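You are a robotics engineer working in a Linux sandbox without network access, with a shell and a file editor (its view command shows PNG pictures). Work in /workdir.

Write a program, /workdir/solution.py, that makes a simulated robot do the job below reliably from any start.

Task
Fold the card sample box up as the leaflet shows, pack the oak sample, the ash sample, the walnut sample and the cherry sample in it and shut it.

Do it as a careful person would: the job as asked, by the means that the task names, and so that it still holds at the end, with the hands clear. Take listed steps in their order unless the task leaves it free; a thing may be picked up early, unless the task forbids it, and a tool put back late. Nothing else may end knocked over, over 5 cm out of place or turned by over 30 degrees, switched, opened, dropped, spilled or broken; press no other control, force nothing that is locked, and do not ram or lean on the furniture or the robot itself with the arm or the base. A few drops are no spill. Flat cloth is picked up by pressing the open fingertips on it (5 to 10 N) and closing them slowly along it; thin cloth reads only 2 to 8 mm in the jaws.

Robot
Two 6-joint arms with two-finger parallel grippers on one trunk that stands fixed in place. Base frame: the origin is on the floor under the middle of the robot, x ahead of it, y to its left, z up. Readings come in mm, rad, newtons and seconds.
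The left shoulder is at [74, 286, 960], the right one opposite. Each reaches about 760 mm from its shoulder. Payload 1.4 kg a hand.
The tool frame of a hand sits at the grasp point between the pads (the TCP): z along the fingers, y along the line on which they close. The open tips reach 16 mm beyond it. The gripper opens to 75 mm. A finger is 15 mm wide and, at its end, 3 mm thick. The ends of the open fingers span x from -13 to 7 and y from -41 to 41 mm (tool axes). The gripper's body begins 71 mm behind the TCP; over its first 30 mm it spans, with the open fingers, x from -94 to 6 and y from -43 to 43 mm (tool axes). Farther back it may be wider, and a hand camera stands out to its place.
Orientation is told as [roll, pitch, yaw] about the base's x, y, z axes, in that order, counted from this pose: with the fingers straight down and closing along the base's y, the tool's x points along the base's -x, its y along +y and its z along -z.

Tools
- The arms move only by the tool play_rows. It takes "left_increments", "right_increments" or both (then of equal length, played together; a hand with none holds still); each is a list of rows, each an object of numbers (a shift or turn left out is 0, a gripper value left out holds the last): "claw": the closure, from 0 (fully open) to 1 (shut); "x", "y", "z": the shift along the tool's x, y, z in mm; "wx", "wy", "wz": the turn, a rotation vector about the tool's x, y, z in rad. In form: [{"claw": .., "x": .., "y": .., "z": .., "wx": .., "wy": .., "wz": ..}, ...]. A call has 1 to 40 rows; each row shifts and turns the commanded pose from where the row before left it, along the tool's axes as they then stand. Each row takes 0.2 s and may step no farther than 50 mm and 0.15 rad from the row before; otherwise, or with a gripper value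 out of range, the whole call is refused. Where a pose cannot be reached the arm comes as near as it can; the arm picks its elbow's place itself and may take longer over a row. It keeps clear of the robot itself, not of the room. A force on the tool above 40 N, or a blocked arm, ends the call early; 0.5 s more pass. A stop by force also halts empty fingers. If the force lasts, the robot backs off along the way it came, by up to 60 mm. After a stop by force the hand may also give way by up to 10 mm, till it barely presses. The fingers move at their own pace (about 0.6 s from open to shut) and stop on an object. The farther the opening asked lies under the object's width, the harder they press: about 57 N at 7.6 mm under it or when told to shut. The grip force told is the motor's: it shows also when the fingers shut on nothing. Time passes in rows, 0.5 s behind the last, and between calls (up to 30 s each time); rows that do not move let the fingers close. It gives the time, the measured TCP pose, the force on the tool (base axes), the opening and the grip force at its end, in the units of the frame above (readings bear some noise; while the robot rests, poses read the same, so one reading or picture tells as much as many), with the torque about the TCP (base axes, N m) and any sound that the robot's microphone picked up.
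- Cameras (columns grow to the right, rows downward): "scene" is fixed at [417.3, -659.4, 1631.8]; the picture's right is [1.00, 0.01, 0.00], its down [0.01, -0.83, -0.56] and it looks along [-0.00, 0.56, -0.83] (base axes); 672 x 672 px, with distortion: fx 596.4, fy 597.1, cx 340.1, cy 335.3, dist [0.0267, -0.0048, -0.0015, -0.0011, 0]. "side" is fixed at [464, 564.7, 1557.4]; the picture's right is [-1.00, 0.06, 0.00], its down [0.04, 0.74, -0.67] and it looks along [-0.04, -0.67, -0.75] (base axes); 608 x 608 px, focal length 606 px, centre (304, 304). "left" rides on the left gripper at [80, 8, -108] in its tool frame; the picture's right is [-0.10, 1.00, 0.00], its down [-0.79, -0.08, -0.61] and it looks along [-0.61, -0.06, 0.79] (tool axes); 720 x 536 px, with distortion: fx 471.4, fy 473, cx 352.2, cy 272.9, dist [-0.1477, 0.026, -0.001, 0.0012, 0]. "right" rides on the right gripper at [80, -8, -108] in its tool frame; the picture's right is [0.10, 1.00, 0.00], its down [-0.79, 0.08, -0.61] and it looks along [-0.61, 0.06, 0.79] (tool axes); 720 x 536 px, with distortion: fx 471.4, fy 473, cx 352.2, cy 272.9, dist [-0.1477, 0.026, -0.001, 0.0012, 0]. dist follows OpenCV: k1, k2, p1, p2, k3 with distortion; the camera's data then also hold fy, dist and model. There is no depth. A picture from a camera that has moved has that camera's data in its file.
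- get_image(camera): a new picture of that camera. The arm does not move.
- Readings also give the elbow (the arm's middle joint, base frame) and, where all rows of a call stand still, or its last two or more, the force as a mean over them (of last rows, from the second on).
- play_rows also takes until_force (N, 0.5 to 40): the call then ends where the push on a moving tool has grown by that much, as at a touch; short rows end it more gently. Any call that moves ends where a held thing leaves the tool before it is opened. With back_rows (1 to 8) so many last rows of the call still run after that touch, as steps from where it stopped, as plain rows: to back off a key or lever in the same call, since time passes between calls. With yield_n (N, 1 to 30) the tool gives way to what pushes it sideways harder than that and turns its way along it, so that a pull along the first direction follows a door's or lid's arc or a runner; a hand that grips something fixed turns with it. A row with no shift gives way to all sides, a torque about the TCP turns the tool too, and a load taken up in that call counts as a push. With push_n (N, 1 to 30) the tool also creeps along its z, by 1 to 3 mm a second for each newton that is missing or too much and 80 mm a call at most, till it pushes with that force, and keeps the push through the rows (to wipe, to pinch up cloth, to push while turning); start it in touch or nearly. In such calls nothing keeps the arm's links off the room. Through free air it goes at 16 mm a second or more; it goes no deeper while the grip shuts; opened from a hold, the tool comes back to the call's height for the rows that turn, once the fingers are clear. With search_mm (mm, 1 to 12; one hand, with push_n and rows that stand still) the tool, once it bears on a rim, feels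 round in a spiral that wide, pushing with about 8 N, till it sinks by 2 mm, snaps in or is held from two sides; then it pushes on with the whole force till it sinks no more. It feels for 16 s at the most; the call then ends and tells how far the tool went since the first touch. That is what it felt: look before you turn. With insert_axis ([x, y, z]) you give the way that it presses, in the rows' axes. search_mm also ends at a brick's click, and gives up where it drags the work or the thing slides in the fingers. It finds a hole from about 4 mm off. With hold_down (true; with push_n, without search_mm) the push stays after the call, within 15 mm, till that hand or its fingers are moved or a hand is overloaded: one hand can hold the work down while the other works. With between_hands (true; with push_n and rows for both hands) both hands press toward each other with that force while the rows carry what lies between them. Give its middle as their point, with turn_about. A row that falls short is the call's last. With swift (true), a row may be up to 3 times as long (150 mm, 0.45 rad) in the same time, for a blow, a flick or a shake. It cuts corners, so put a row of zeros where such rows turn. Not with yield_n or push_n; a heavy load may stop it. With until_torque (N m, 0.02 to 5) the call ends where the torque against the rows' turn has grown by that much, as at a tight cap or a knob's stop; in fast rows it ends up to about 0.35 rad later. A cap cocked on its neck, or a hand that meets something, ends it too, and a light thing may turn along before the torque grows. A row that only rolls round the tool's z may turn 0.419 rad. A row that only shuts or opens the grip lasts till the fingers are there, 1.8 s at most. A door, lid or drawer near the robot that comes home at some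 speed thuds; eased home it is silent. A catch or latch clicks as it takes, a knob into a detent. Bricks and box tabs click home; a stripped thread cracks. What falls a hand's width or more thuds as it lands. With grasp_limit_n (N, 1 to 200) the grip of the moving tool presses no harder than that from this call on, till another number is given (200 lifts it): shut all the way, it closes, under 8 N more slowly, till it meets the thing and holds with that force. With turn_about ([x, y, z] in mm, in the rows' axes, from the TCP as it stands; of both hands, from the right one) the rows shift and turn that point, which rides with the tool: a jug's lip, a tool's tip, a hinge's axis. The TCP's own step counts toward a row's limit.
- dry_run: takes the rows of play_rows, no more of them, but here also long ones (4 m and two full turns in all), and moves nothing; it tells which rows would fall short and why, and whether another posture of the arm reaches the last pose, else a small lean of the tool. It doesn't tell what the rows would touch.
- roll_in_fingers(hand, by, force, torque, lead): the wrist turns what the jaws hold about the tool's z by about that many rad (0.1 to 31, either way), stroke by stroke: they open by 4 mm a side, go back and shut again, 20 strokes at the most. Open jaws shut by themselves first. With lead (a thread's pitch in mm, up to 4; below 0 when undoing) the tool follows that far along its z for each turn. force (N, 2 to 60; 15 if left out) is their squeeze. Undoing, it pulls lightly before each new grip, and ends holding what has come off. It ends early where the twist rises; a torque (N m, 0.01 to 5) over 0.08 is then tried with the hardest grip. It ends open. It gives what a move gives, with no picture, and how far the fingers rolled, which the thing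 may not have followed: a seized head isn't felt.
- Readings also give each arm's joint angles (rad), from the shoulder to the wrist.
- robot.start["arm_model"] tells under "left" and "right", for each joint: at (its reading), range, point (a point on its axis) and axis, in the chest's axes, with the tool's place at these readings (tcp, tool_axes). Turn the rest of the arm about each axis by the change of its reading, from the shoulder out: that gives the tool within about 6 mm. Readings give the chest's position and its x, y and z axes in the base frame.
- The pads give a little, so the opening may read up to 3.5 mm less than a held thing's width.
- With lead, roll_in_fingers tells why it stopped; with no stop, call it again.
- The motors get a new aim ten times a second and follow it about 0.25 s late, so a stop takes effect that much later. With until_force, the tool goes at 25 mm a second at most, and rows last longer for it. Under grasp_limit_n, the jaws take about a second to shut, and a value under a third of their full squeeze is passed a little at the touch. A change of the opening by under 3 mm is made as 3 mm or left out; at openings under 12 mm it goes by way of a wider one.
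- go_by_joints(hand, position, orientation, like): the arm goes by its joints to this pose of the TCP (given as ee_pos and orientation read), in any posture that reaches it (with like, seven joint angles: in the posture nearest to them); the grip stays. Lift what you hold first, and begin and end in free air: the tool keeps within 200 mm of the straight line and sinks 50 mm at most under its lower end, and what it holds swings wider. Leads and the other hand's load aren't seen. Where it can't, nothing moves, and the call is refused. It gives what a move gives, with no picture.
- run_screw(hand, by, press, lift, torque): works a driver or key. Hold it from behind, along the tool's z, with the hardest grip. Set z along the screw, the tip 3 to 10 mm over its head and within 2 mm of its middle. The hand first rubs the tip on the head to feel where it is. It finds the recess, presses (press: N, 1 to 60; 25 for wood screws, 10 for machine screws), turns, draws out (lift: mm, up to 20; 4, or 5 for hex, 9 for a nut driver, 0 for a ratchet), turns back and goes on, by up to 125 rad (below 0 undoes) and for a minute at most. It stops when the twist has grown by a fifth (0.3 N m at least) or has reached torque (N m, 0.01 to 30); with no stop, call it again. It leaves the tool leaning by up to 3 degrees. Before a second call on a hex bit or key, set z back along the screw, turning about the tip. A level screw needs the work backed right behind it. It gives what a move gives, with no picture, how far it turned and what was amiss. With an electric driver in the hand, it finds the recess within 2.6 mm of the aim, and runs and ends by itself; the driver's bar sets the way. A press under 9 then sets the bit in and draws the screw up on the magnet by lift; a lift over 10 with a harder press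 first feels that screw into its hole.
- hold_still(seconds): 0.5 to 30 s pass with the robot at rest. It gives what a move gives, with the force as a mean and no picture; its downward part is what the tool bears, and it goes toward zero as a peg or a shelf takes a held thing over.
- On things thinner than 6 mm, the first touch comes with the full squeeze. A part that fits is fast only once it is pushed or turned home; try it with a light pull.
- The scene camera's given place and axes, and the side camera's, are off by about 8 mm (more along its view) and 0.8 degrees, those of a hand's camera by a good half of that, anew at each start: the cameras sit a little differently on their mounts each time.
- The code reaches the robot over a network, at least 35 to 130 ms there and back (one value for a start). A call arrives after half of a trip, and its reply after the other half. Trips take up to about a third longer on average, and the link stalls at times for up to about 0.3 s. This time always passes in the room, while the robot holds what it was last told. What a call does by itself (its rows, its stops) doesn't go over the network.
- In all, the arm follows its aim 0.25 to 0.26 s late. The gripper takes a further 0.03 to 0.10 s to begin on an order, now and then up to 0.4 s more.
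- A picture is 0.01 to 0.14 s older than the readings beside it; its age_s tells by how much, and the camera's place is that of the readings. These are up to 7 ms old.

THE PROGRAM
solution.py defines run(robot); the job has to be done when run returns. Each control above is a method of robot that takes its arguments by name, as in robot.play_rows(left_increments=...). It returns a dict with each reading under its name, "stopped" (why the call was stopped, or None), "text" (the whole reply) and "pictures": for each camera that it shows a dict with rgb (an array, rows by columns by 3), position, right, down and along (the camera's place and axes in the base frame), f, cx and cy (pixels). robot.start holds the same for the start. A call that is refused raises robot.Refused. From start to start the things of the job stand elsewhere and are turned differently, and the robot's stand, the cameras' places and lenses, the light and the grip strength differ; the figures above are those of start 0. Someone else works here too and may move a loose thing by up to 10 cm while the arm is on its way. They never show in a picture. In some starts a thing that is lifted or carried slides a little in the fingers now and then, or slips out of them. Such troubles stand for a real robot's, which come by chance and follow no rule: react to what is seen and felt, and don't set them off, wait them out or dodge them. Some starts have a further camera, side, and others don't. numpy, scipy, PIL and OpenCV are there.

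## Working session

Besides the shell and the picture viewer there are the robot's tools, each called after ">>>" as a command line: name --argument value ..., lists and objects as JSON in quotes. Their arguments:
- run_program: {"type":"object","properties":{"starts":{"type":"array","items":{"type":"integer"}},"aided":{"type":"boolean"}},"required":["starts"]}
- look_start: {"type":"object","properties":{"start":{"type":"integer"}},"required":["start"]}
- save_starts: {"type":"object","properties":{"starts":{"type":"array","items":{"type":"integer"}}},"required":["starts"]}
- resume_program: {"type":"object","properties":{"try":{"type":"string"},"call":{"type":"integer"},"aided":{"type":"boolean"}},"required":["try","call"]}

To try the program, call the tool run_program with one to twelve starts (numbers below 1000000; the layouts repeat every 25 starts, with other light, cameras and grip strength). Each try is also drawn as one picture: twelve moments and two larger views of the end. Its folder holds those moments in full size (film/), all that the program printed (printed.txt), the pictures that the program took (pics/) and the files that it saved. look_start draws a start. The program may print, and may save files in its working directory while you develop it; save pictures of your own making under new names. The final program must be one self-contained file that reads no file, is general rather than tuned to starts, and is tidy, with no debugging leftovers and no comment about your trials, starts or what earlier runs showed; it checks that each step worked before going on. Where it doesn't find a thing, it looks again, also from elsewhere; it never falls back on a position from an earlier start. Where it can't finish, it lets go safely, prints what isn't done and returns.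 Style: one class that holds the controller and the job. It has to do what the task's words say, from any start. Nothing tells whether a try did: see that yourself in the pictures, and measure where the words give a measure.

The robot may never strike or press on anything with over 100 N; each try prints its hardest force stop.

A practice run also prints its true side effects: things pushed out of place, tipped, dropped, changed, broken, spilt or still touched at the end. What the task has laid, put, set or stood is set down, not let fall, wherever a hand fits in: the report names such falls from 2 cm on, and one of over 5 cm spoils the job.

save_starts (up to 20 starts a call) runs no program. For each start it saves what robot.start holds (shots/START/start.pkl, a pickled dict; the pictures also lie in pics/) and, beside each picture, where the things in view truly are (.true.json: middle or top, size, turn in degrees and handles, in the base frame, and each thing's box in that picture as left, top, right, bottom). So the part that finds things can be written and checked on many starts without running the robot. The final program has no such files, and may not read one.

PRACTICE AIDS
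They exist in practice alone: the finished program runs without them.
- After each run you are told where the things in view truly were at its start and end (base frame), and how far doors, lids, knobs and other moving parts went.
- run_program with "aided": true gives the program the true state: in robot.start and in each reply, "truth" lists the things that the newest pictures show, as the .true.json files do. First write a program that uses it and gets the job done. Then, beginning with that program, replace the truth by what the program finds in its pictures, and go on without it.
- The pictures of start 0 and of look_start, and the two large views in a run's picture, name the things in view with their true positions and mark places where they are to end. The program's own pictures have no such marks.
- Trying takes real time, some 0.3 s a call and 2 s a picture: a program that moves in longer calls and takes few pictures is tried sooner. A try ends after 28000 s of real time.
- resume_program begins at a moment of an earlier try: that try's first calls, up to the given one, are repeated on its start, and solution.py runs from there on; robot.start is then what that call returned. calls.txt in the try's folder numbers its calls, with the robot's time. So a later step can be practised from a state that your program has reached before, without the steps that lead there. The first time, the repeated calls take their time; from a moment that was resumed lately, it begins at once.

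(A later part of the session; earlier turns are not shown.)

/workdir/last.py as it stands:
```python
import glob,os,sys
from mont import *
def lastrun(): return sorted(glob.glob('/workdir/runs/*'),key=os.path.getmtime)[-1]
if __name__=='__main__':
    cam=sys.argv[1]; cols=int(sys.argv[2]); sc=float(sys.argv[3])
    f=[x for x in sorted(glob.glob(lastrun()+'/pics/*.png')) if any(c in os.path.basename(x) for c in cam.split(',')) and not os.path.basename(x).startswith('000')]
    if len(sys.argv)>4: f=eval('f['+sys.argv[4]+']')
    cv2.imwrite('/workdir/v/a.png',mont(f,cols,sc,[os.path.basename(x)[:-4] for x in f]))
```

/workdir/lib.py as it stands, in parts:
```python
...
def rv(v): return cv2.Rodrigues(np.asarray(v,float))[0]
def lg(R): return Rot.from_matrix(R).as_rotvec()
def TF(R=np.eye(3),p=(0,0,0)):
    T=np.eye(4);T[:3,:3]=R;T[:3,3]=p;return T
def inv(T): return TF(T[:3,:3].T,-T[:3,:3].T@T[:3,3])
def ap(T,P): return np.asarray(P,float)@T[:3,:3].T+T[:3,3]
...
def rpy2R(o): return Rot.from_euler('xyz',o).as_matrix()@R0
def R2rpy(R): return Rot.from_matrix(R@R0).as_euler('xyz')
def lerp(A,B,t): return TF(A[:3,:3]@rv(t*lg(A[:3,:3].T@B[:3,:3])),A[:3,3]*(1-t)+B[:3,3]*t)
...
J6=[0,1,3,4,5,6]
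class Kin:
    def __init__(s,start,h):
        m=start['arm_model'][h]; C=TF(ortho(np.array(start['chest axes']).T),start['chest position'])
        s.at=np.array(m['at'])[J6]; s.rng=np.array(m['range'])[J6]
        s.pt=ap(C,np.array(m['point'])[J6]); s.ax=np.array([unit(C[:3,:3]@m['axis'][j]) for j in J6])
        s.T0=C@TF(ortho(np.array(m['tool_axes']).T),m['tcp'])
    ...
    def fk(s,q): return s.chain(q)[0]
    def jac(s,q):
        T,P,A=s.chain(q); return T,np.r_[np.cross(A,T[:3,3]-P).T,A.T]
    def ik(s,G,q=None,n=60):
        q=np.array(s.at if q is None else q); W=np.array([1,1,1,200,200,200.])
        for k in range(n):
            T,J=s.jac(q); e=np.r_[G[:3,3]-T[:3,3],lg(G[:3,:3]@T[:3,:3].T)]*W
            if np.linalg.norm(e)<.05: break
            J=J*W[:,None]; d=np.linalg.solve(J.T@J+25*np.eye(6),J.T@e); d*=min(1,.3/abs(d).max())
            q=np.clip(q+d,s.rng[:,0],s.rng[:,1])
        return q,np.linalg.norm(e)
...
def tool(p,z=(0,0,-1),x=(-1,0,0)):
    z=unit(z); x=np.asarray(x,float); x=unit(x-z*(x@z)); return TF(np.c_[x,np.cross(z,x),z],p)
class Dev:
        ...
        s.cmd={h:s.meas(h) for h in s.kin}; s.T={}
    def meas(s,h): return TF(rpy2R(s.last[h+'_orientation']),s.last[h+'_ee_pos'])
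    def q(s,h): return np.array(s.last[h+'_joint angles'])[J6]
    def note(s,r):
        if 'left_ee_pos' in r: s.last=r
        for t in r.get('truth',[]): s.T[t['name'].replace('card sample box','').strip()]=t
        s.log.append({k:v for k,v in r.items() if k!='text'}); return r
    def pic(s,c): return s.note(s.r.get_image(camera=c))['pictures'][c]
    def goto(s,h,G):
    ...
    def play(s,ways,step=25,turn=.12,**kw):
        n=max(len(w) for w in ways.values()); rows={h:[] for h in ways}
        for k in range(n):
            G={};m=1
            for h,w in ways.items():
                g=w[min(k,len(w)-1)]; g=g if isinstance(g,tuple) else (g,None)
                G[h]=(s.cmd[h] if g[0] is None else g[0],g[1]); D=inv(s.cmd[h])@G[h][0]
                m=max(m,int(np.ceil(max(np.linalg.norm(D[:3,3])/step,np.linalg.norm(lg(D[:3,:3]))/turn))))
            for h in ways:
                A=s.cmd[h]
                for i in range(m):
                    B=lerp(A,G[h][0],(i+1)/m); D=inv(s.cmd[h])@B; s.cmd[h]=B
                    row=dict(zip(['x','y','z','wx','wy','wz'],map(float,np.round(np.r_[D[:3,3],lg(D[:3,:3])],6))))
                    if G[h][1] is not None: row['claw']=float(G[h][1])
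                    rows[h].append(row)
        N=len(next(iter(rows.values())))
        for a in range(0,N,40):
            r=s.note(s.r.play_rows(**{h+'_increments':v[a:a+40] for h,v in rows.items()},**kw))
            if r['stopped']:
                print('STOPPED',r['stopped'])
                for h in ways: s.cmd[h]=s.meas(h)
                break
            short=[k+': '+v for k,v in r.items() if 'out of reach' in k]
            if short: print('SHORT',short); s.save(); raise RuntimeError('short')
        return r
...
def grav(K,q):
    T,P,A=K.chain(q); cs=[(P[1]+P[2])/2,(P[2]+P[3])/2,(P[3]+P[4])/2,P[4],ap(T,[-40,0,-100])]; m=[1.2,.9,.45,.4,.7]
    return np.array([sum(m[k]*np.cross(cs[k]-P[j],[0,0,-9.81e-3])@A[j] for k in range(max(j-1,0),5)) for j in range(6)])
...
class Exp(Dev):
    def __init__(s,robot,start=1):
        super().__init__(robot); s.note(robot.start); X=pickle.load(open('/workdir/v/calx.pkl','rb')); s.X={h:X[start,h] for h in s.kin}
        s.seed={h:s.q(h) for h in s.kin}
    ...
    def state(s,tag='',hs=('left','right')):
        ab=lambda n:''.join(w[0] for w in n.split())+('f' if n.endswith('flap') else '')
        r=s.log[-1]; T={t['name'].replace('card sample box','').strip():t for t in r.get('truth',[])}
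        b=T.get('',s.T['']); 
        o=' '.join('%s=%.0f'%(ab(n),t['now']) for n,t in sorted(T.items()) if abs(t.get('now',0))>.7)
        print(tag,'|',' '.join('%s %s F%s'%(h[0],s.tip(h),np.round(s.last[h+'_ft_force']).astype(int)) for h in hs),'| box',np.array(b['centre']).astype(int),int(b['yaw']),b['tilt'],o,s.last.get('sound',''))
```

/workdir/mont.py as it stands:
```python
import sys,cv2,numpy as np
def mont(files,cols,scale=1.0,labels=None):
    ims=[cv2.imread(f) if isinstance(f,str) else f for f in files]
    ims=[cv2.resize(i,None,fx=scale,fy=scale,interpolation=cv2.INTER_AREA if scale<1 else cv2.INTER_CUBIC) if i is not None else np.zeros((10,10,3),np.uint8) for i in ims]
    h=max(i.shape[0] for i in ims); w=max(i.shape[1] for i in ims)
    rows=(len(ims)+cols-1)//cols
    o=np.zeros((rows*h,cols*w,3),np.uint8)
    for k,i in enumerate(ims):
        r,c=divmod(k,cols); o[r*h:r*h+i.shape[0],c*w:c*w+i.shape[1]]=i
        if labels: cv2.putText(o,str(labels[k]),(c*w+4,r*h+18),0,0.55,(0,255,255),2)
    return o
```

View /workdir/v/a.png

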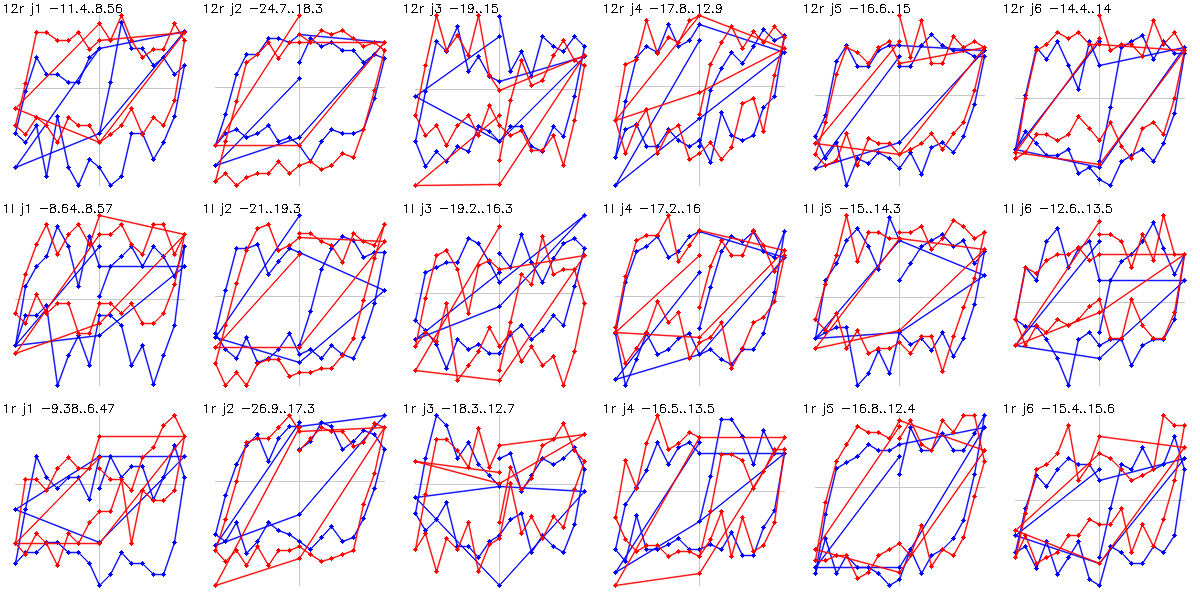

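```bash
cd /workdir
cat > core.py <<'EOF'
from lib import *
KP=np.array([80,80,80,10,10,10.]); BAND=np.array([5,15,8,11,11,10])*1e-3
TIP=np.array([0,0,16.]); L,R='left','right'
class Way:
    """true pose of the TCP, the force the tool is to apply (base axes) at a tool point, the jaw opening"""
    def __init__(s,T,F=(0,0,0),at=TIP,gap=None,M=(0,0,0)):
        s.T=T; s.F=np.array(F,float); s.M=np.cross(T[:3,:3]@at,s.F)/1000+M; s.gap=gap
    def to(s,o,t):
        w=Way(lerp(s.T,o.T,t),s.F*(1-t)+o.F*t,gap=o.gap); w.M=s.M*(1-t)+o.M*t; return w
class Core:
    def __init__(s,robot,start):
        s.r=robot; s.st=robot.start; s.log=[]; s.T={}; s.last=None; s.note(robot.start)
        if 'arm_model' not in s.st: s.st=dict(pickle.load(open('/workdir/shots/%d/start.pkl'%start,'rb')),**s.st)
        s.kin={h:Kin(s.st,h) for h in(L,R)}
        X=pickle.load(open('/workdir/v/calx.pkl','rb')); s.X={h:X[start,h] for h in s.kin}
        s.cmd={h:s.meas(h) for h in s.kin}; s.way={}; s.qd={}; s.fr={}; s.qc={}
        for h in s.kin: s.sync(h)
    def sync(s,h): s.way[h]=Way(s.true(h)); s.qd[h]=s.q(h); s.fr[h]=np.zeros(6); s.qc[h]=s.q(h)
    def meas(s,h): return TF(rpy2R(s.last[h+'_orientation']),s.last[h+'_ee_pos'])
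    def q(s,h):
        q=np.array(s.last[h+'_joint angles'])[J6]; T,J=s.kin[h].jac(q); J=J[:3]
        return q+J.T@np.linalg.solve(J@J.T+1e4*np.eye(3),s.last[h+'_ee_pos']-T[:3,3])
    def note(s,r):
        if 'left_ee_pos' in r: s.last=r
        for t in r.get('truth',[]): s.T[t['name'].replace('card sample box','').strip()]=t
        s.log.append({k:v for k,v in r.items() if k!='text'})
        if hasattr(s,'qc'): s.log[-1]['qc']=dict(s.qc); s.log[-1]['qd']=dict(s.qd)
        return r
    def pic(s,c): return s.note(s.r.get_image(camera=c))['pictures'][c]
    def save(s,n='log.pkl'): pickle.dump((s.st,s.log),open(n,'wb'))
    def box(s):
        b=s.T['']; a=np.radians(b['yaw']); return TF(rv([0,0,a]),[b['centre'][0],b['centre'][1],740])
    def load(s,h):
        e=s.qc[h]-s.q(h) if h in s.qc else np.zeros(6); return KP*(e-np.clip(e,-BAND,BAND))
    def true(s,h):
        q=s.q(h); x=s.X[h]; K=s.kin[h]; return TF(rv(x[27:30]),x[24:27])@K.fk(q+x[:6]+x[12:18]*(grav(K,q)-s.load(h)))
    def force(s,h): return np.linalg.solve(s.kin[h].jac(s.q(h))[1].T*([1e-3]*3+[1]*3),KP*(s.qc[h]-s.q(h)))
    def solve(s,h,w,seed):
        x=s.X[h]; K=s.kin[h]; G=inv(TF(rv(x[27:30]),x[24:27]))@w.T
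        qt,e=K.ik(G,seed+x[:6]); tau=K.jac(qt)[1].T@np.r_[w.F/1000,w.M]
        if e>3: print('UNREACH',h,G[:3,3],round(e),np.round(qt,2).tolist())
        return qt-x[:6]-x[12:18]*(grav(K,qt)-tau),tau
    def goto(s,h,T):
        q,_=s.solve(h,Way(T),s.kin[h].at); C=s.kin[h].fk(q); s.qc[h]=q; s.qd[h]=q; s.way[h]=Way(T); s.cmd[h]=C
        s.note(s.r.go_by_joints(hand=h,position=list(C[:3,3]),orientation=list(R2rpy(C[:3,:3])))); s.fr[h]=np.clip((q-s.q(h))/BAND,-1,1)
    def row(s,h,qc,gap=None):
        K=s.kin[h]; s.qc[h]=qc=np.clip(qc,K.rng[:,0]+.01,K.rng[:,1]-.01); C=K.fk(qc); D=inv(s.cmd[h])@C; s.cmd[h]=C
        row=dict(zip(['x','y','z','wx','wy','wz'],map(float,np.round(np.r_[D[:3,3],lg(D[:3,:3])],6))))
        if gap is not None: row['claw']=float(np.clip(1-gap/75,0,1))
        return row
    def send(s,rows,**kw):
        for a in range(0,len(next(iter(rows.values()))),40):
            r=s.note(s.r.play_rows(**{h+'_increments':v[a:a+40] for h,v in rows.items()},**kw))
            short=[k+': '+v for k,v in r.items() if 'out of reach' in k]
            if r['stopped'] or short: print('STOPPED',r['stopped'],short); s.save(); raise RuntimeError('stop')
        return r
    def go(s,ways,step=20,turn=.08,**kw):
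        ways={h:w if isinstance(w,list) else [w] for h,w in ways.items()}; rows={h:[] for h in ways}
        for k in range(max(map(len,ways.values()))):
            G={h:w[min(k,len(w)-1)] for h,w in ways.items()}; m=1
            for h,g in G.items():
                D=inv(s.way[h].T)@g.T; m=max(m,int(np.ceil(max(np.linalg.norm(D[:3,3])/step,np.linalg.norm(lg(D[:3,:3]))/turn)+np.linalg.norm(g.F-s.way[h].F)/3)))
            for h,g in G.items():
                for i in range(m):
                    w=s.way[h].to(g,(i+1)/m); q,tau=s.solve(h,w,s.qd[h]); s.fr[h]=np.clip(s.fr[h]+(q-s.qd[h])/.003,-1,1); s.qd[h]=q
                    rows[h].append(s.row(h,q+tau/KP+BAND*s.fr[h],w.gap))
                s.way[h]=g
        return s.send(rows,**kw)
    def err(s,h):
        T=s.true(h); G=s.way[h].T; return np.r_[ap(T,TIP)-ap(G,TIP),np.degrees(lg(T[:3,:3]@G[:3,:3].T))]
    def settle(s,hs,tol=1.,n=4):
        for k in range(n):
            rows={}
            for h in hs:
                if np.linalg.norm(s.err(h)[:3])>tol:
                    e=s.qd[h]-s.q(h); mv=abs(e)>.0015; sg=np.sign(e); now=s.qc[h]-s.q(h)
                    qc=np.where(mv,np.where(now*sg>.6*BAND,s.qc[h]+.8*e,s.qd[h]+.8*BAND*sg),s.q(h)+.5*now); s.fr[h]=np.clip((qc-s.qd[h])/BAND,-1,1)
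                    rows[h]=[s.row(h,qc)]
            if not rows: break
            s.send(rows)
    def W(s,p,z=(0,0,-1),x=(-1,0,0),F=(0,0,0),at=TIP,gap=None,M=(0,0,0)):
        at=np.array(at,float); return Way(s.B@tool(p,z,x)@TF(p=-at),s.B[:3,:3]@F,at,gap,s.B[:3,:3]@M)
    def state(s,tag='',hs=(L,R)):
        ab=lambda n:''.join(w[0] for w in n.split())+('f' if n.endswith('flap') else '')
        r=s.log[-1]; T={t['name'].replace('card sample box','').strip():t for t in r.get('truth',[])}
        b=T.get('',s.T['']); Rb=s.B[:3,:3].T; I=lambda v:str(np.round(v).astype(int).tolist()).replace(' ','')
        o=' '.join('%s=%.0f'%(ab(n),t['now']) for n,t in sorted(T.items()) if abs(t.get('now',0))>.7)
        print(tag,'|',' '.join('%s e%s r%s F%s g%.0f/%.0f'%(h[0],I(Rb@s.err(h)[:3]),I(Rb@s.err(h)[3:]),I(Rb@s.last[h+'_ft_force']),s.last[h+'_finger_gap'],s.last[h+'_grasp_force']) for h in hs),'| box',I(ap(inv(s.B),b['centre'])),int(b['yaw']),b['tilt'],o,s.last.get('sound',''))
EOF
cat > solution.py <<'EOF'
import sys; sys.path.insert(0,'/workdir')
from core import *
def run(robot):
    d=Core(robot,12); d.B=d.box(); Z=[0,0,-1]
    d.goto(L,tool([300,300,980])); d.goto(R,tool([330,-250,900])); d.pic('scene')
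    rng=np.random.default_rng(0); E=[]
    for k in range(12):
        d.go({R:d.W(rng.uniform(-1,1,3)*[50,50,30]+[-40,-40,90],np.r_[rng.uniform(-.2,.2,2),-1],[-1,rng.uniform(-1,1),0],gap=0)}); e=[d.err(R)[:3]]
        for j in range(3): d.settle([R],.5,1); e.append(d.err(R)[:3])
        E.append(np.linalg.norm(e,axis=1))
    print(np.array(E).T)
    p=[-60,-215,0]
    d.go({R:[d.W([-60,-215,40]),d.W([-60,-215,5])]}); d.settle([R])
    for F in [(0,0,-3),(0,0,-8),(0,0,-15),(4,0,-15),(-4,0,-15),(0,0,-15),(0,4,-15),(0,-4,-15),(0,0,-15),(0,0,-8)]:
        d.go({R:d.W(p,F=F)}); d.note(robot.hold_still(seconds=.5)); print(F,d.err(R),-d.B[:3,:3].T@d.last['right_mean force'],d.B[:3,:3].T@d.force(R)[:3])
    d.go({R:d.W([-60,-215,60])})
    d.save()
EOF
```

```text
(no output)
```

>>> run_program --starts '[12]' --aided true

```text
start 12: the program ran to its end; ended at 88 s after 74 calls; force stops 0; side effects: none; picture: runs/016_start12/film.png
truly, at the start (base frame, mm): card sample box middle [445.0, -132.0, 741.0], turned 14.0 degrees; oak sample middle [467.0, -399.0, 748.0], turned -169.0 degrees; card sample box inside top [445.0, -130.0, 743.0], turned 14.0 degrees; ash sample middle [367.0, -400.0, 748.0], turned 130.0 degrees; walnut sample middle [411.0, 349.0, 748.0], turned 45.0 degrees; cherry sample middle [485.0, 234.0, 748.0], turned 20.0 degrees; card sample box left side middle [333.0, -160.0, 741.0], turned to 0.0 degrees (shut 90.0, open 0.0); card sample box left front ear middle [358.0, -259.0, 741.0], turned to -0.0 degrees (shut 90.0, open 0.0); card sample box front wall middle [470.0, -229.0, 741.0], turned to -0.0 degrees (shut 90.0, open 0.0); card sample box left lid wing middle [294.0, 36.0, 741.0], turned to 0.0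 degrees (shut 90.0, open 0.0); card sample box left back ear middle [308.0, -63.0, 741.0], turned to 0.0 degrees (shut 90.0, open 0.0); card sample box wall top middle [477.0, -256.0, 741.0], turned to -0.0 degrees (shut 90.0, open 0.0); card sample box inner wall middle [483.0, -282.0, 741.0], turned to 0.0 degrees (shut 90.0, open 0.0); card sample box lid middle [397.0, 59.0, 741.0], turned to 0.0 degrees (shut 90.0, open 0.0); card sample box back wall middle [420.0, -34.0, 741.0], turned to -0.0 degrees (shut 90.0, open 0.0); card sample box lid flap middle [374.0, 147.0, 741.0], turned to 0.0 degrees (shut 90.0, open 0.0)
truly, at the end (base frame, mm): card sample box middle [445.0, -132.0, 741.0], turned 14.0 degrees; oak sample middle [467.0, -399.0, 748.0], turned -169.0 degrees; card sample box inside top [445.0, -130.0, 743.0], turned 14.0 degrees; ash sample middle [367.0, -400.0, 748.0], turned 130.0 degrees; walnut sample middle [411.0, 349.0, 748.0], turned 45.0 degrees; cherry sample middle [485.0, 234.0, 748.0], turned 20.0 degrees; card sample box inner wall middle [483.0, -282.0, 741.0], turned to 0.0 degrees (shut 90.0, open 0.0); card sample box wall top middle [477.0, -256.0, 741.0], turned to -0.0 degrees (shut 90.0, open 0.0); card sample box left front ear middle [358.0, -259.0, 741.0], turned to -0.0 degrees (shut 90.0, open 0.0); card sample box front wall middle [470.0, -229.0, 741.0], turned to -0.0 degrees (shut 90.0, open 0.0); card sample box right front ear middle [582.0, -202.0, 741.0], turned to -0.0 degrees (shut 90.0, open 0.0); card sample box left side middle [333.0, -160.0, 741.0], turned to 0.0 degrees (shut 90.0, open 0.0); card sample box right side middle [557.0, -103.0, 741.0], turned to 0.0 degrees (shut 90.0, open 0.0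); card sample box lid flap middle [374.0, 147.0, 741.0], turned to 0.0 degrees (shut 90.0, open 0.0); card sample box left back ear middle [308.0, -63.0, 741.0], turned to 0.0 degrees (shut 90.0, open 0.0); card sample box back wall middle [420.0, -34.0, 741.0], turned to -0.0 degrees (shut 90.0, open 0.0)
truly, parts that move: card sample box left side turns from 90 (shut) to 0 (open) degrees: 0 at the start, 0 to 0 on the way, 0 at the end; card sample box left front ear turns from 90 (shut) to 0 (open) degrees: -0 at the start, -0 to -0 on the way, -0 at the end; card sample box front wall turns from 90 (shut) to 0 (open) degrees: -0 at the start, -0 to -0 on the way, -0 at the end; card sample box left lid wing turns from 90 (shut) to 0 (open) degrees: 0 at the start, 0 to 0 on the way, 0 at the end; card sample box left back ear turns from 90 (shut) to 0 (open) degrees: 0 at the start, 0 to 0 on the way, 0 at the end; card sample box wall top turns from 90 (shut) to 0 (open) degrees: -0 at the start, -0 to -0 on the way, -0 at the end; card sample box inner wall turns from 90 (shut) to 0 (open) degrees: 0 at the start, 0 to 0 on the way, 0 at the end; card sample box lid turns from 90 (shut) to 0 (open) degrees: 0 at the start, 0 to 0 on the way, 0 at the end
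[[4.  0.7 4.2 3.1 2.5 1.4 3.7 0.2 2.2 2.1 0.9 1. ]
 [0.7 1.5 5.1 0.6 1.8 3.3 1.7 0.2 1.1 1.1 0.5 1.9]
 [1.5 0.6 3.7 1.  2.5 2.5 0.7 0.2 2.  2.4 1.  1.6]
 [3.2 1.7 2.9 2.1 1.1 1.8 1.1 0.2 0.3 1.5 0.9 1.9]]
(0, 0, -3) [ 4.1  0.6  0.5 -0.1 -0.9  0.2] [-2.3  0.7 -5.9] [ 0.2 -0.6 -6.2]
(0, 0, -8) [ 4.8  0.8  1.5 -0.  -0.9  0.2] [ -1.2   0.3 -11.2] [ -1.4   0.  -11.6]
(0, 0, -15) [ 5.2 -0.   2.7 -0.  -1.   0.3] [ -1.2   0.3 -19. ] [ -1.2   0.3 -19.1]
(4, 0, -15) [ 1.3  1.7  1.5  0.  -0.2  0.5] [  6.2  -1.2 -17.5] [  7.   -1.8 -18. ]
(-4, 0, -15) [ 4.7 -0.7  3.2 -0.2 -1.   0.1] [ -4.2   0.1 -18.2] [ -3.8  -0.1 -18.8]
(0, 0, -15) [ 4.7  1.   2.   0.  -0.8  0.3] [  3.1  -1.3 -17.9] [ -0.5  -0.4 -17.7]
(0, 4, -15) [ 6.6  1.4  2.7 -0.2 -1.1  0.3] [ -0.7   4.1 -17.3] [ -2.8   3.9 -17.8]
(0, -4, -15) [ 3.1 -0.9  2.  -0.  -0.5  0.1] [  1.1  -4.3 -18. ] [  1.4  -4.3 -17.5]
(0, 0, -15) [ 5.1  0.3  2.2 -0.1 -0.7  0.2] [  1.3  -0.4 -17.6] [ -2.6   0.5 -17.4]
(0, 0, -8) [ 4.1  0.6  0.6  0.1 -0.6  0.2] [-2.6  0.7 -8.5] [-0.6 -0.  -7.9]
```

```bash
cd /workdir
sed -i 's/(grav(K,q)-s.load(h))/(grav(K,q)-.7*s.load(h))/; s/(grav(K,qt)-tau)/(grav(K,qt)-.7*tau)/' core.py
cat > solution.py <<'EOF'
import sys; sys.path.insert(0,'/workdir')
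from core import *
def run(robot):
    d=Core(robot,12); d.B=d.box(); s=-1
    d.goto(L,tool([300,300,980])); d.goto(R,tool([330,-250,900])); d.pic('scene')
    x=np.array([0,-1.,0])
    def P(ui,zi,phi,gap,F=0,cmd=None,share=1.):
        phi=np.radians(phi); z=np.array([s*np.sin(phi),0,-np.cos(phi)]); y=np.cross(z,x); sg=-np.sign(y[0]*s)
        w=d.W([s*ui,0,zi],z,x,at=[0,sg*gap/2,16],gap=cmd); return Way(w.T,(0,0,-F),np.array([0,sg*gap/2*share,16]),cmd)
    d.go({R:[P(72,50,-2.3,75,cmd=75),P(72,10,-2.3,75)]}); d.state('over',[R])
    d.go({R:[P(72,3,-2.3,75,10,share=.2)]},step=5); d.state('press',[R]); d.pic('right')
    d.go({R:[P(72,3,-2.3,67.4,10,cmd=0,share=.2)]},grasp_limit_n=5); d.note(robot.hold_still(seconds=1.5)); d.state('squeeze',[R]); d.pic('right')
    for th in [5,10,20,30,45,60]:
        t=np.radians(th); e=np.array([19.6+47.8*np.cos(t),47.8*np.sin(t)-2]); 
        d.go({R:[P(72,3,np.degrees(np.arctan2(e[1],e[0])),np.hypot(*e),10)]},turn=.05); d.state(str(th),[R])
        if th in(20,60): d.pic('scene'); d.pic('right')
    phi=np.degrees(np.arctan2(e[1],e[0]))
    d.go({R:[P(72,3,phi,75,5,cmd=75)]}); d.state('open',[R])
    d.go({R:[P(72,40,phi,75)]}); d.state('up',[R]); d.note(robot.hold_still(seconds=10)); d.state('wait',[R]); d.pic('scene')
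    d.save()
EOF
```

```text
(no output)
```

>>> run_program --starts '[12]' --aided true

```text
start 12: the program crashed; ended at 23 s after 20 calls; force stops 1, the hardest at 48 N; side effects: none; picture: runs/017_start12/film.png
truly, at the start (base frame, mm): card sample box middle [445.0, -132.0, 741.0], turned 14.0 degrees; oak sample middle [467.0, -399.0, 748.0], turned -169.0 degrees; card sample box inside top [445.0, -130.0, 743.0], turned 14.0 degrees; ash sample middle [367.0, -400.0, 748.0], turned 130.0 degrees; walnut sample middle [411.0, 349.0, 748.0], turned 45.0 degrees; cherry sample middle [485.0, 234.0, 748.0], turned 20.0 degrees; card sample box left side middle [333.0, -160.0, 741.0], turned to 0.0 degrees (shut 90.0, open 0.0); card sample box left front ear middle [358.0, -259.0, 741.0], turned to -0.0 degrees (shut 90.0, open 0.0); card sample box front wall middle [470.0, -229.0, 741.0], turned to -0.0 degrees (shut 90.0, open 0.0); card sample box left lid wing middle [294.0, 36.0, 741.0], turned to 0.0 degrees (shut 90.0, open 0.0); card sample box left back ear middle [308.0, -63.0, 741.0], turned to 0.0 degrees (shut 90.0, open 0.0); card sample box wall top middle [477.0, -256.0, 741.0], turned to -0.0 degrees (shut 90.0, open 0.0); card sample box inner wall middle [483.0, -282.0, 741.0], turned to 0.0 degrees (shut 90.0, open 0.0); card sample box lid middle [397.0, 59.0, 741.0], turned to 0.0 degrees (shut 90.0, open 0.0); card sample box back wall middle [420.0, -34.0, 741.0], turned to -0.0 degrees (shut 90.0, open 0.0); card sample box lid flap middle [374.0, 147.0, 741.0], turned to 0.0 degrees (shut 90.0, open 0.0)
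truly, at the end (base frame, mm): card sample box middle [468.0, -121.0, 741.0], turned 11.0 degrees; oak sample middle [467.0, -399.0, 748.0], turned -169.0 degrees; card sample box inside top [468.0, -120.0, 743.0], turned 11.0 degrees; ash sample middle [367.0, -400.0, 748.0], turned 130.0 degrees; walnut sample middle [411.0, 349.0, 748.0], turned 45.0 degrees; cherry sample middle [485.0, 234.0, 748.0], turned 20.0 degrees; card sample box left side middle [355.0, -144.0, 741.0], turned to 0.0 degrees (shut 90.0, open 0.0); card sample box left front ear middle [374.0, -244.0, 742.0], turned to 0.1 degrees (shut 90.0, open 0.0); card sample box left back ear middle [336.0, -45.0, 742.0], turned to 0.2 degrees (shut 90.0, open 0.0); card sample box front wall middle [487.0, -220.0, 742.0], turned to 0.1 degrees (shut 90.0, open 0.0); card sample box back wall middle [449.0, -23.0, 741.0], turned to 0.0 degrees (shut 90.0, open 0.0); card sample box wall top middle [493.0, -247.0, 742.0], turned to -0.0 degrees (shut 90.0, open 0.0); card sample box inner wall middle [498.0, -274.0, 742.0], turned to -0.0 degrees (shut 90.0, open 0.0); card sample box left lid wing middle [326.0, 54.0, 742.0], turned to 0.0 degrees (shut 90.0, open 0.0); card sample box right side middle [582.0, -99.0, 742.0], turned to 0.0 degrees (shut 90.0, open 0.0); card sample box lid middle [430.0, 71.0, 741.0], turned to -0.0 degrees (shut 90.0, open 0.0)
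truly, parts that move: card sample box left side turns from 90 (shut) to 0 (open) degrees: 0 at the start, 0 to 10.2 on the way, 0 at the end; card sample box left front ear turns from 90 (shut) to 0 (open) degrees: -0 at the start, -0 to 0.1 on the way, 0.1 at the end; card sample box front wall turns from 90 (shut) to 0 (open) degrees: -0 at the start, -0 to 0.1 on the way, 0.1 at the end; card sample box left lid wing turns from 90 (shut) to 0 (open) degrees: 0 at the start, 0 to 0 on the way, 0 at the end; card sample box left back ear turns from 90 (shut) to 0 (open) degrees: 0 at the start, 0 to 0.2 on the way, 0.2 at the end; card sample box wall top turns from 90 (shut) to 0 (open) degrees: -0 at the start, -0 to -0 on the way, -0 at the end; card sample box inner wall turns from 90 (shut) to 0 (open) degrees: 0 at the start, 0 to 0 on the way, -0 at the end; card sample box lid turns from 90 (shut) to 0 (open) degrees: 0 at the start, 0 to 0 on the way, -0 at the end
over | r e[0,-1,-1] r[0,0,0] F[-2,-1,3] g75/0 | box [0,0,1] 14 0  
press | r e[-3,-1,1] r[0,1,0] F[-1,0,16] g75/0 | box [0,0,1] 14 0  
squeeze | r e[-3,-2,1] r[-1,1,0] F[-4,0,13] g61/9 | box [-1,0,1] 14 0  
5 | r e[-4,-2,1] r[-1,1,0] F[-4,0,11] g61/8 | box [-1,0,1] 14 0 ls=5 
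10 | r e[-4,-2,1] r[-1,1,0] F[-4,0,13] g61/7 | box [-1,0,1] 14 0 ls=10 
20 | r e[2,-1,-2] r[0,0,0] F[-4,0,11] g40/0 | box [-3,1,1] 14 0  
30 | r e[8,1,-8] r[1,-1,1] F[0,0,9] g9/0 | box [-9,1,1] 13 0  
45 | r e[5,2,-15] r[1,-1,1] F[-8,-2,8] g0/40 | box [-10,0,1] 13 0  
UNREACH right [ 372.5 -153.   770.6] 9 [0.49, 1.18, 1.03, 1.54, 1.42, -1.37]
UNREACH right [ 374.4 -152.5  771.1] 43 [0.49, 1.26, 0.89, 1.54, 1.42, -1.38]
UNREACH right [ 376.2 -152.1  771.5] 94 [0.48, 1.36, 0.68, 1.54, 1.41, -1.4]
60 | r e[24,9,-19] r[1,-7,-2] F[-3,0,12] g0/39 | box [13,5,1] 12 0  
UNREACH right [ 374.3 -152.5  773.4] 87 [0.48, 1.34, 0.72, 1.54, 1.41, -1.39]
UNREACH right [ 372.3 -153.   775.2] 81 [0.49, 1.32, 0.76, 1.54, 1.41, -1.39]
UNREACH right [ 370.4 -153.5  777.1] 76 [0.49, 1.3, 0.8, 1.54, 1.41, -1.39]
STOPPED stopped in row 1 (right hand): the force on the tool passed its limit at 48 N (the readings are from after the stop); the commanded pose is now the measured one []
Traceback (most recent call last):
  File "solution.py", line 18, in run
    d.go({R:[P(72,3,phi,75,5,cmd=75)]}); d.state('open',[R])
    ~~~~^^^^^^^^^^^^^^^^^^^^^^^^^^^^^^^
  File "/workdir/core.py", line 68, in go
    return s.send(rows,**kw)
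           ~~~~~~^^^^^^^^^^^
  File "/workdir/core.py", line 55, in send
    if r['stopped'] or short: print('STOPPED',r['stopped'],short); s.save(); raise RuntimeError('stop')
                                                                             ^^^^^^^^^^^^^^^^^^^^^^^^^^
RuntimeError: stop
```

```bash
cd /workdir && python3 last.py scene,right 4 .55
```

```text
(no output)
```

View /workdir/v/a.png

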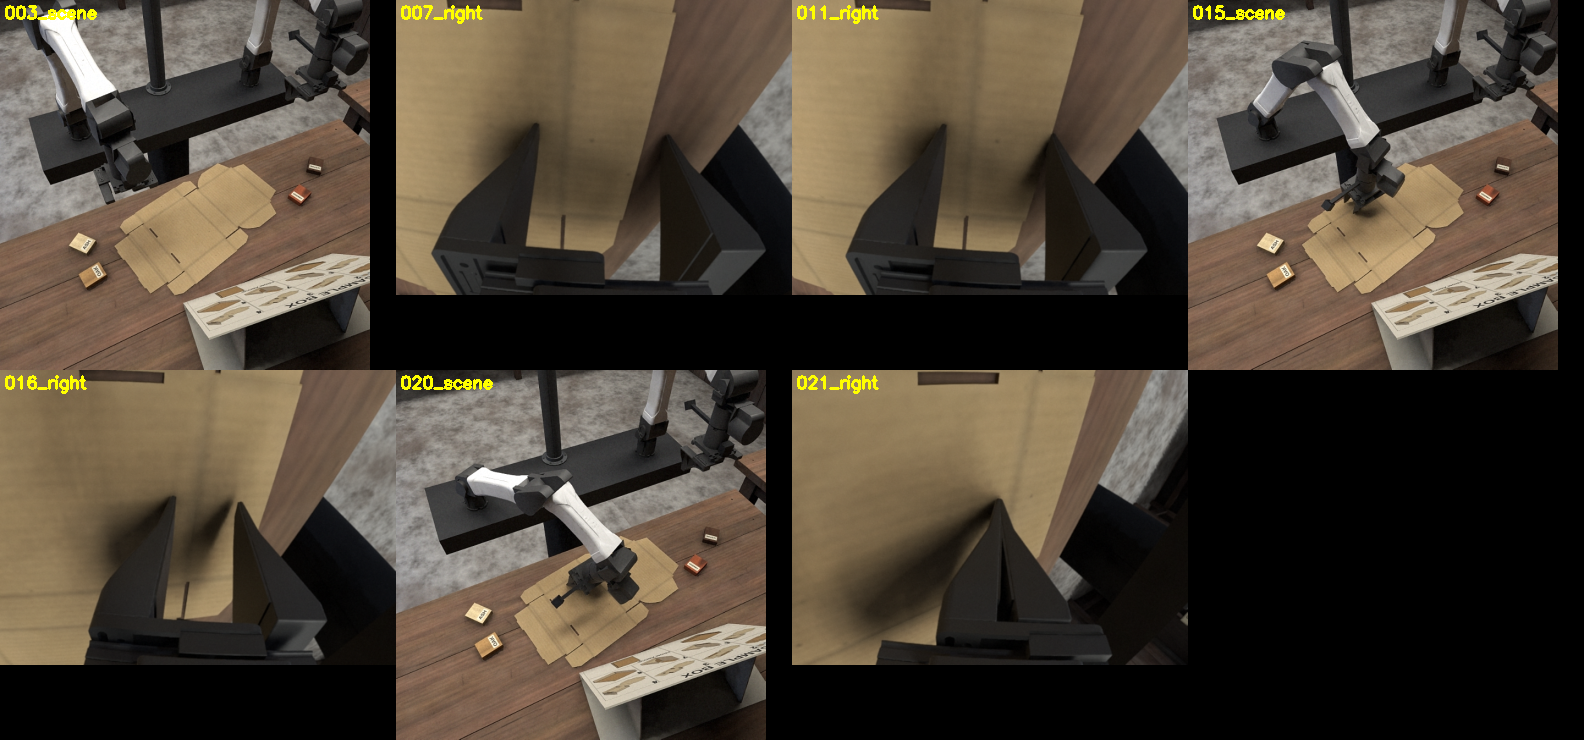

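```bash
cd /workdir
cat > solution.py <<'EOF'
import sys; sys.path.insert(0,'/workdir')
from core import *
def run(robot):
    d=Core(robot,12); d.B=d.box(); s=-1
    d.goto(L,tool([330,200,900])); d.goto(R,tool([300,-280,900])); d.pic('scene')
    H=lambda z,F=0:d.W([-10,55,z],[0,-.42,-1],[0,-1,0],F=(0,0,-F),gap=50)
    d.go({L:[H(80),H(12),H(3,15)]}); d.state('hold',[L])
    x=np.array([0,-1.,0])
    def P(u,zi,psi,F=(0,0),gap=75):
        psi=np.radians(psi); z=np.array([-s*np.sin(psi),0,-np.cos(psi)]); y=np.cross(z,x); sg=np.sign(y[0]*s)
        return d.W([s*u,-55,zi],z,x,F=(s*F[0],0,F[1]),at=[0,sg*gap/2,16],gap=gap)
    def A(th,psi,F=0,r=47.8,dip=1.5):
        t=np.radians(th); p=np.radians(psi)
        return P(91.6+r*np.cos(t)+1.5*np.sin(t)-dip*np.sin(p),1.5+r*np.sin(t)-dip*np.cos(p),psi,(-F*np.cos(t),-F*np.sin(t)))
    d.go({R:[P(150,60,15),P(150,10,15)]}); d.go({R:[P(148,0,15,(0,-1)),P(139,0,15,(-8,-1))]},step=4); d.state('edge',[R]); d.pic('right')
    for th in [5,10,15,20,25,30]:
        d.go({R:A(th,15+th/3,8)},step=4); d.state(str(th),[R])
    d.pic('right'); d.pic('scene')
    for th in [40,50,60,75,90,100,110,120,135]:
        d.go({R:A(th,min(30,100-th),0,dip=8)},step=6); d.state('to %d'%th,[R])
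        d.go({R:A(th-25,min(30,100-th),0,dip=8,r=56)},step=6); d.state('   back',[R])
    d.pic('scene')
    d.save()
EOF
```

```text
(no output)
```

>>> run_program --starts '[12]' --aided true

```text
start 12: the program crashed; ended at 50 s after 32 calls; force stops 0; side effects: sample box back is still touched; picture: runs/018_start12/film.png
truly, at the start (base frame, mm): card sample box middle [445.0, -132.0, 741.0], turned 14.0 degrees; oak sample middle [467.0, -399.0, 748.0], turned -169.0 degrees; card sample box inside top [445.0, -130.0, 743.0], turned 14.0 degrees; ash sample middle [367.0, -400.0, 748.0], turned 130.0 degrees; walnut sample middle [411.0, 349.0, 748.0], turned 45.0 degrees; cherry sample middle [485.0, 234.0, 748.0], turned 20.0 degrees; card sample box left side middle [333.0, -160.0, 741.0], turned to 0.0 degrees (shut 90.0, open 0.0); card sample box left front ear middle [358.0, -259.0, 741.0], turned to -0.0 degrees (shut 90.0, open 0.0); card sample box front wall middle [470.0, -229.0, 741.0], turned to -0.0 degrees (shut 90.0, open 0.0); card sample box left lid wing middle [294.0, 36.0, 741.0], turned to 0.0 degrees (shut 90.0, open 0.0); card sample box left back ear middle [308.0, -63.0, 741.0], turned to 0.0 degrees (shut 90.0, open 0.0); card sample box wall top middle [477.0, -256.0, 741.0], turned to -0.0 degrees (shut 90.0, open 0.0); card sample box inner wall middle [483.0, -282.0, 741.0], turned to 0.0 degrees (shut 90.0, open 0.0); card sample box lid middle [397.0, 59.0, 741.0], turned to 0.0 degrees (shut 90.0, open 0.0); card sample box back wall middle [420.0, -34.0, 741.0], turned to -0.0 degrees (shut 90.0, open 0.0); card sample box lid flap middle [374.0, 147.0, 741.0], turned to 0.0 degrees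 (shut 90.0, open 0.0)
truly, at the end (base frame, mm): card sample box middle [431.0, -146.0, 741.0], turned 15.0 degrees; oak sample middle [467.0, -399.0, 748.0], turned -169.0 degrees; card sample box inside top [431.0, -144.0, 743.0], turned 15.0 degrees; ash sample middle [367.0, -400.0, 748.0], turned 130.0 degrees; walnut sample middle [411.0, 349.0, 748.0], turned 45.0 degrees; cherry sample middle [485.0, 234.0, 748.0], turned 20.0 degrees; card sample box back wall middle [406.0, -48.0, 741.0], turned to -0.0 degrees (shut 90.0, open 0.0); card sample box front wall middle [457.0, -243.0, 742.0], turned to 0.0 degrees (shut 90.0, open 0.0); card sample box left back ear middle [294.0, -78.0, 742.0], turned to 0.3 degrees (shut 90.0, open 0.0); card sample box wall top middle [464.0, -270.0, 742.0], turned to -0.0 degrees (shut 90.0, open 0.0); card sample box left side middle [319.0, -175.0, 742.0], turned to 0.0 degrees (shut 90.0, open 0.0); card sample box left front ear middle [345.0, -274.0, 742.0], turned to 0.0 degrees (shut 90.0, open 0.0); card sample box inner wall middle [470.0, -296.0, 742.0], turned to -0.0 degrees (shut 90.0, open 0.0); card sample box lid middle [382.0, 44.0, 741.0], turned to 0.0 degrees (shut 90.0, open 0.0); card sample box right back ear middle [518.0, -20.0, 742.0], turned to 0.0 degrees (shut 90.0, open 0.0); card sample box left lid wing middle [279.0, 21.0, 742.0], turned to 0.0 degrees (shut 90.0, open 0.0)
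truly, parts that move: card sample box left side turns from 90 (shut) to 0 (open) degrees: 0 at the start, 0 to 0 on the way, 0 at the end; card sample box left front ear turns from 90 (shut) to 0 (open) degrees: -0 at the start, -0 to -0 on the way, 0 at the end; card sample box front wall turns from 90 (shut) to 0 (open) degrees: -0 at the start, -0 to -0 on the way, 0 at the end; card sample box left lid wing turns from 90 (shut) to 0 (open) degrees: 0 at the start, 0 to 0 on the way, 0 at the end; card sample box left back ear turns from 90 (shut) to 0 (open) degrees: 0 at the start, 0 to 0.3 on the way, 0.3 at the end; card sample box wall top turns from 90 (shut) to 0 (open) degrees: -0 at the start, -0 to -0 on the way, -0 at the end; card sample box inner wall turns from 90 (shut) to 0 (open) degrees: 0 at the start, 0 to 0 on the way, -0 at the end; card sample box lid turns from 90 (shut) to 0 (open) degrees: 0 at the start, 0 to 0 on the way, 0 at the end
10,0] F[12,1,-10] g75/0 | box [-12,-8,1] 15 0  
to 40 | r e[3,-3,4] r[0,-1,-1] F[0,1,-2] g75/0 | box [-17,-10,1] 15 0  
   back | r e[-2,-4,-1] r[-1,0,0] F[0,-1,2] g75/0 | box [-17,-10,1] 15 0  
to 50 | r e[1,1,0] r[0,0,0] F[0,1,-2] g75/0 | box [-17,-10,1] 15 0  
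   back | r e[1,1,0] r[0,0,0] F[0,-1,2] g75/0 | box [-17,-10,1] 15 0  
to 60 | r e[-1,1,0] r[0,0,0] F[-1,1,-1] g75/0 | box [-17,-10,1] 15 0  
   back | r e[1,0,1] r[0,0,0] F[3,0,-1] g75/0 | box [-17,-10,1] 15 0  
to 75 | r e[-3,0,-3] r[0,1,0] F[-3,1,2] g75/0 | box [-17,-10,1] 15 0  
   back | r e[0,0,2] r[0,0,0] F[6,0,-2] g75/0 | box [-17,-10,1] 15 0  
to 90 | r e[-10,-6,-4] r[-1,2,0] F[-7,-2,0] g75/0 | box [-17,-10,1] 15 0  
   back | r e[2,-3,1] r[0,0,-1] F[5,-1,-1] g75/0 | box [-17,-10,1] 15 0  
to 100 | r e[-3,0,-2] r[0,0,0] F[-7,-2,2] g75/0 | box [-17,-10,1] 15 0  
   back | r e[6,1,-1] r[0,-1,-1] F[8,0,-3] g75/0 | box [-17,-10,1] 15 0  
to 110 | r e[-2,0,-1] r[0,0,0] F[-3,1,0] g75/0 | box [-17,-10,1] 15 0  
   back | r e[1,0,-2] r[0,0,0] F[6,1,-3] g75/0 | box [-17,-10,1] 15 0  
to 120 | r e[0,0,0] r[0,0,0] F[-5,0,1] g75/0 | box [-17,-10,1] 15 0  
   back | r e[0,-1,-2] r[0,0,0] F[9,1,-2] g75/0 | box [-17,-10,1] 15 0  
UNREACH right [ 436.1 -193.7  770.3] 7 [0.36, 1.22, 0.86, 1.54, 1.51, -1.47]
UNREACH right [ 439.8 -192.8  765.8] 42 [0.36, 1.33, 0.69, 1.54, 1.51, -1.47]
UNREACH right [ 443.4 -191.9  761.2] 123 [0.36, 1.51, 0.3, 1.54, 1.51, -1.48]
UNREACH right [ 447.1 -191.   756.7] 159 [0.36, 1.48, 0.33, 1.54, 1.51, -1.48]
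Traceback (most recent call last):
  File "solution.py", line 20, in run
    d.go({R:A(th,min(30,100-th),0,dip=8)},step=6); d.state('to %d'%th,[R])
    ~~~~^^^^^^^^^^^^^^^^^^^^^^^^^^^^^^^^^^^^^^^^^
  File "/workdir/core.py", line 68, in go
    return s.send(rows,**kw)
           ~~~~~~^^^^^^^^^^^
  File "/workdir/core.py", line 53, in send
    r=s.note(s.r.play_rows(**{h+'_increments':v[a:a+40] for h,v in rows.items()},**kw))
             ~~~~~~~~~~~~~^^^^^^^^^^^^^^^^^^^^^^^^^^^^^^^^^^^^^^^^^^^^^^^^^^^^^^^^^^^^
Refused: row 6 steps farther than a row can; nothing moved
```

```bash
cd /workdir && head -9 runs/018_start12/printed.txt; python3 last.py scene,right 3 .7
```

```text
UNREACH left [402.3 -30.7 845.1] 16 [0.6, 0.62, 1.68, 0.63, 1.3, 2.06]
UNREACH left [406.  -42.2 842.4] 37 [0.62, 0.63, 1.67, 0.59, 1.3, 2.06]
UNREACH left [409.8 -53.7 839.8] 57 [0.64, 0.65, 1.67, 0.55, 1.31, 2.06]
UNREACH left [413.6 -65.1 837.1] 78 [0.66, 0.67, 1.66, 0.52, 1.31, 2.06]
UNREACH left [417.3 -76.6 834.4] 98 [0.68, 0.68, 1.65, 0.48, 1.33, 2.06]
UNREACH left [417.2 -76.7 817.4] 98 [0.68, 0.72, 1.67, 0.43, 1.33, 2.06]
UNREACH left [417.1 -76.8 800.4] 98 [0.68, 0.75, 1.68, 0.38, 1.33, 2.06]
UNREACH left [416.9 -77.  783.4] 98 [0.68, 0.79, 1.69, 0.33, 1.33, 2.06]
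UNREACH left [416.8 -77.1 766.4] 98 [0.68, 0.83, 1.7, 0.29, 1.33, 2.06]
```

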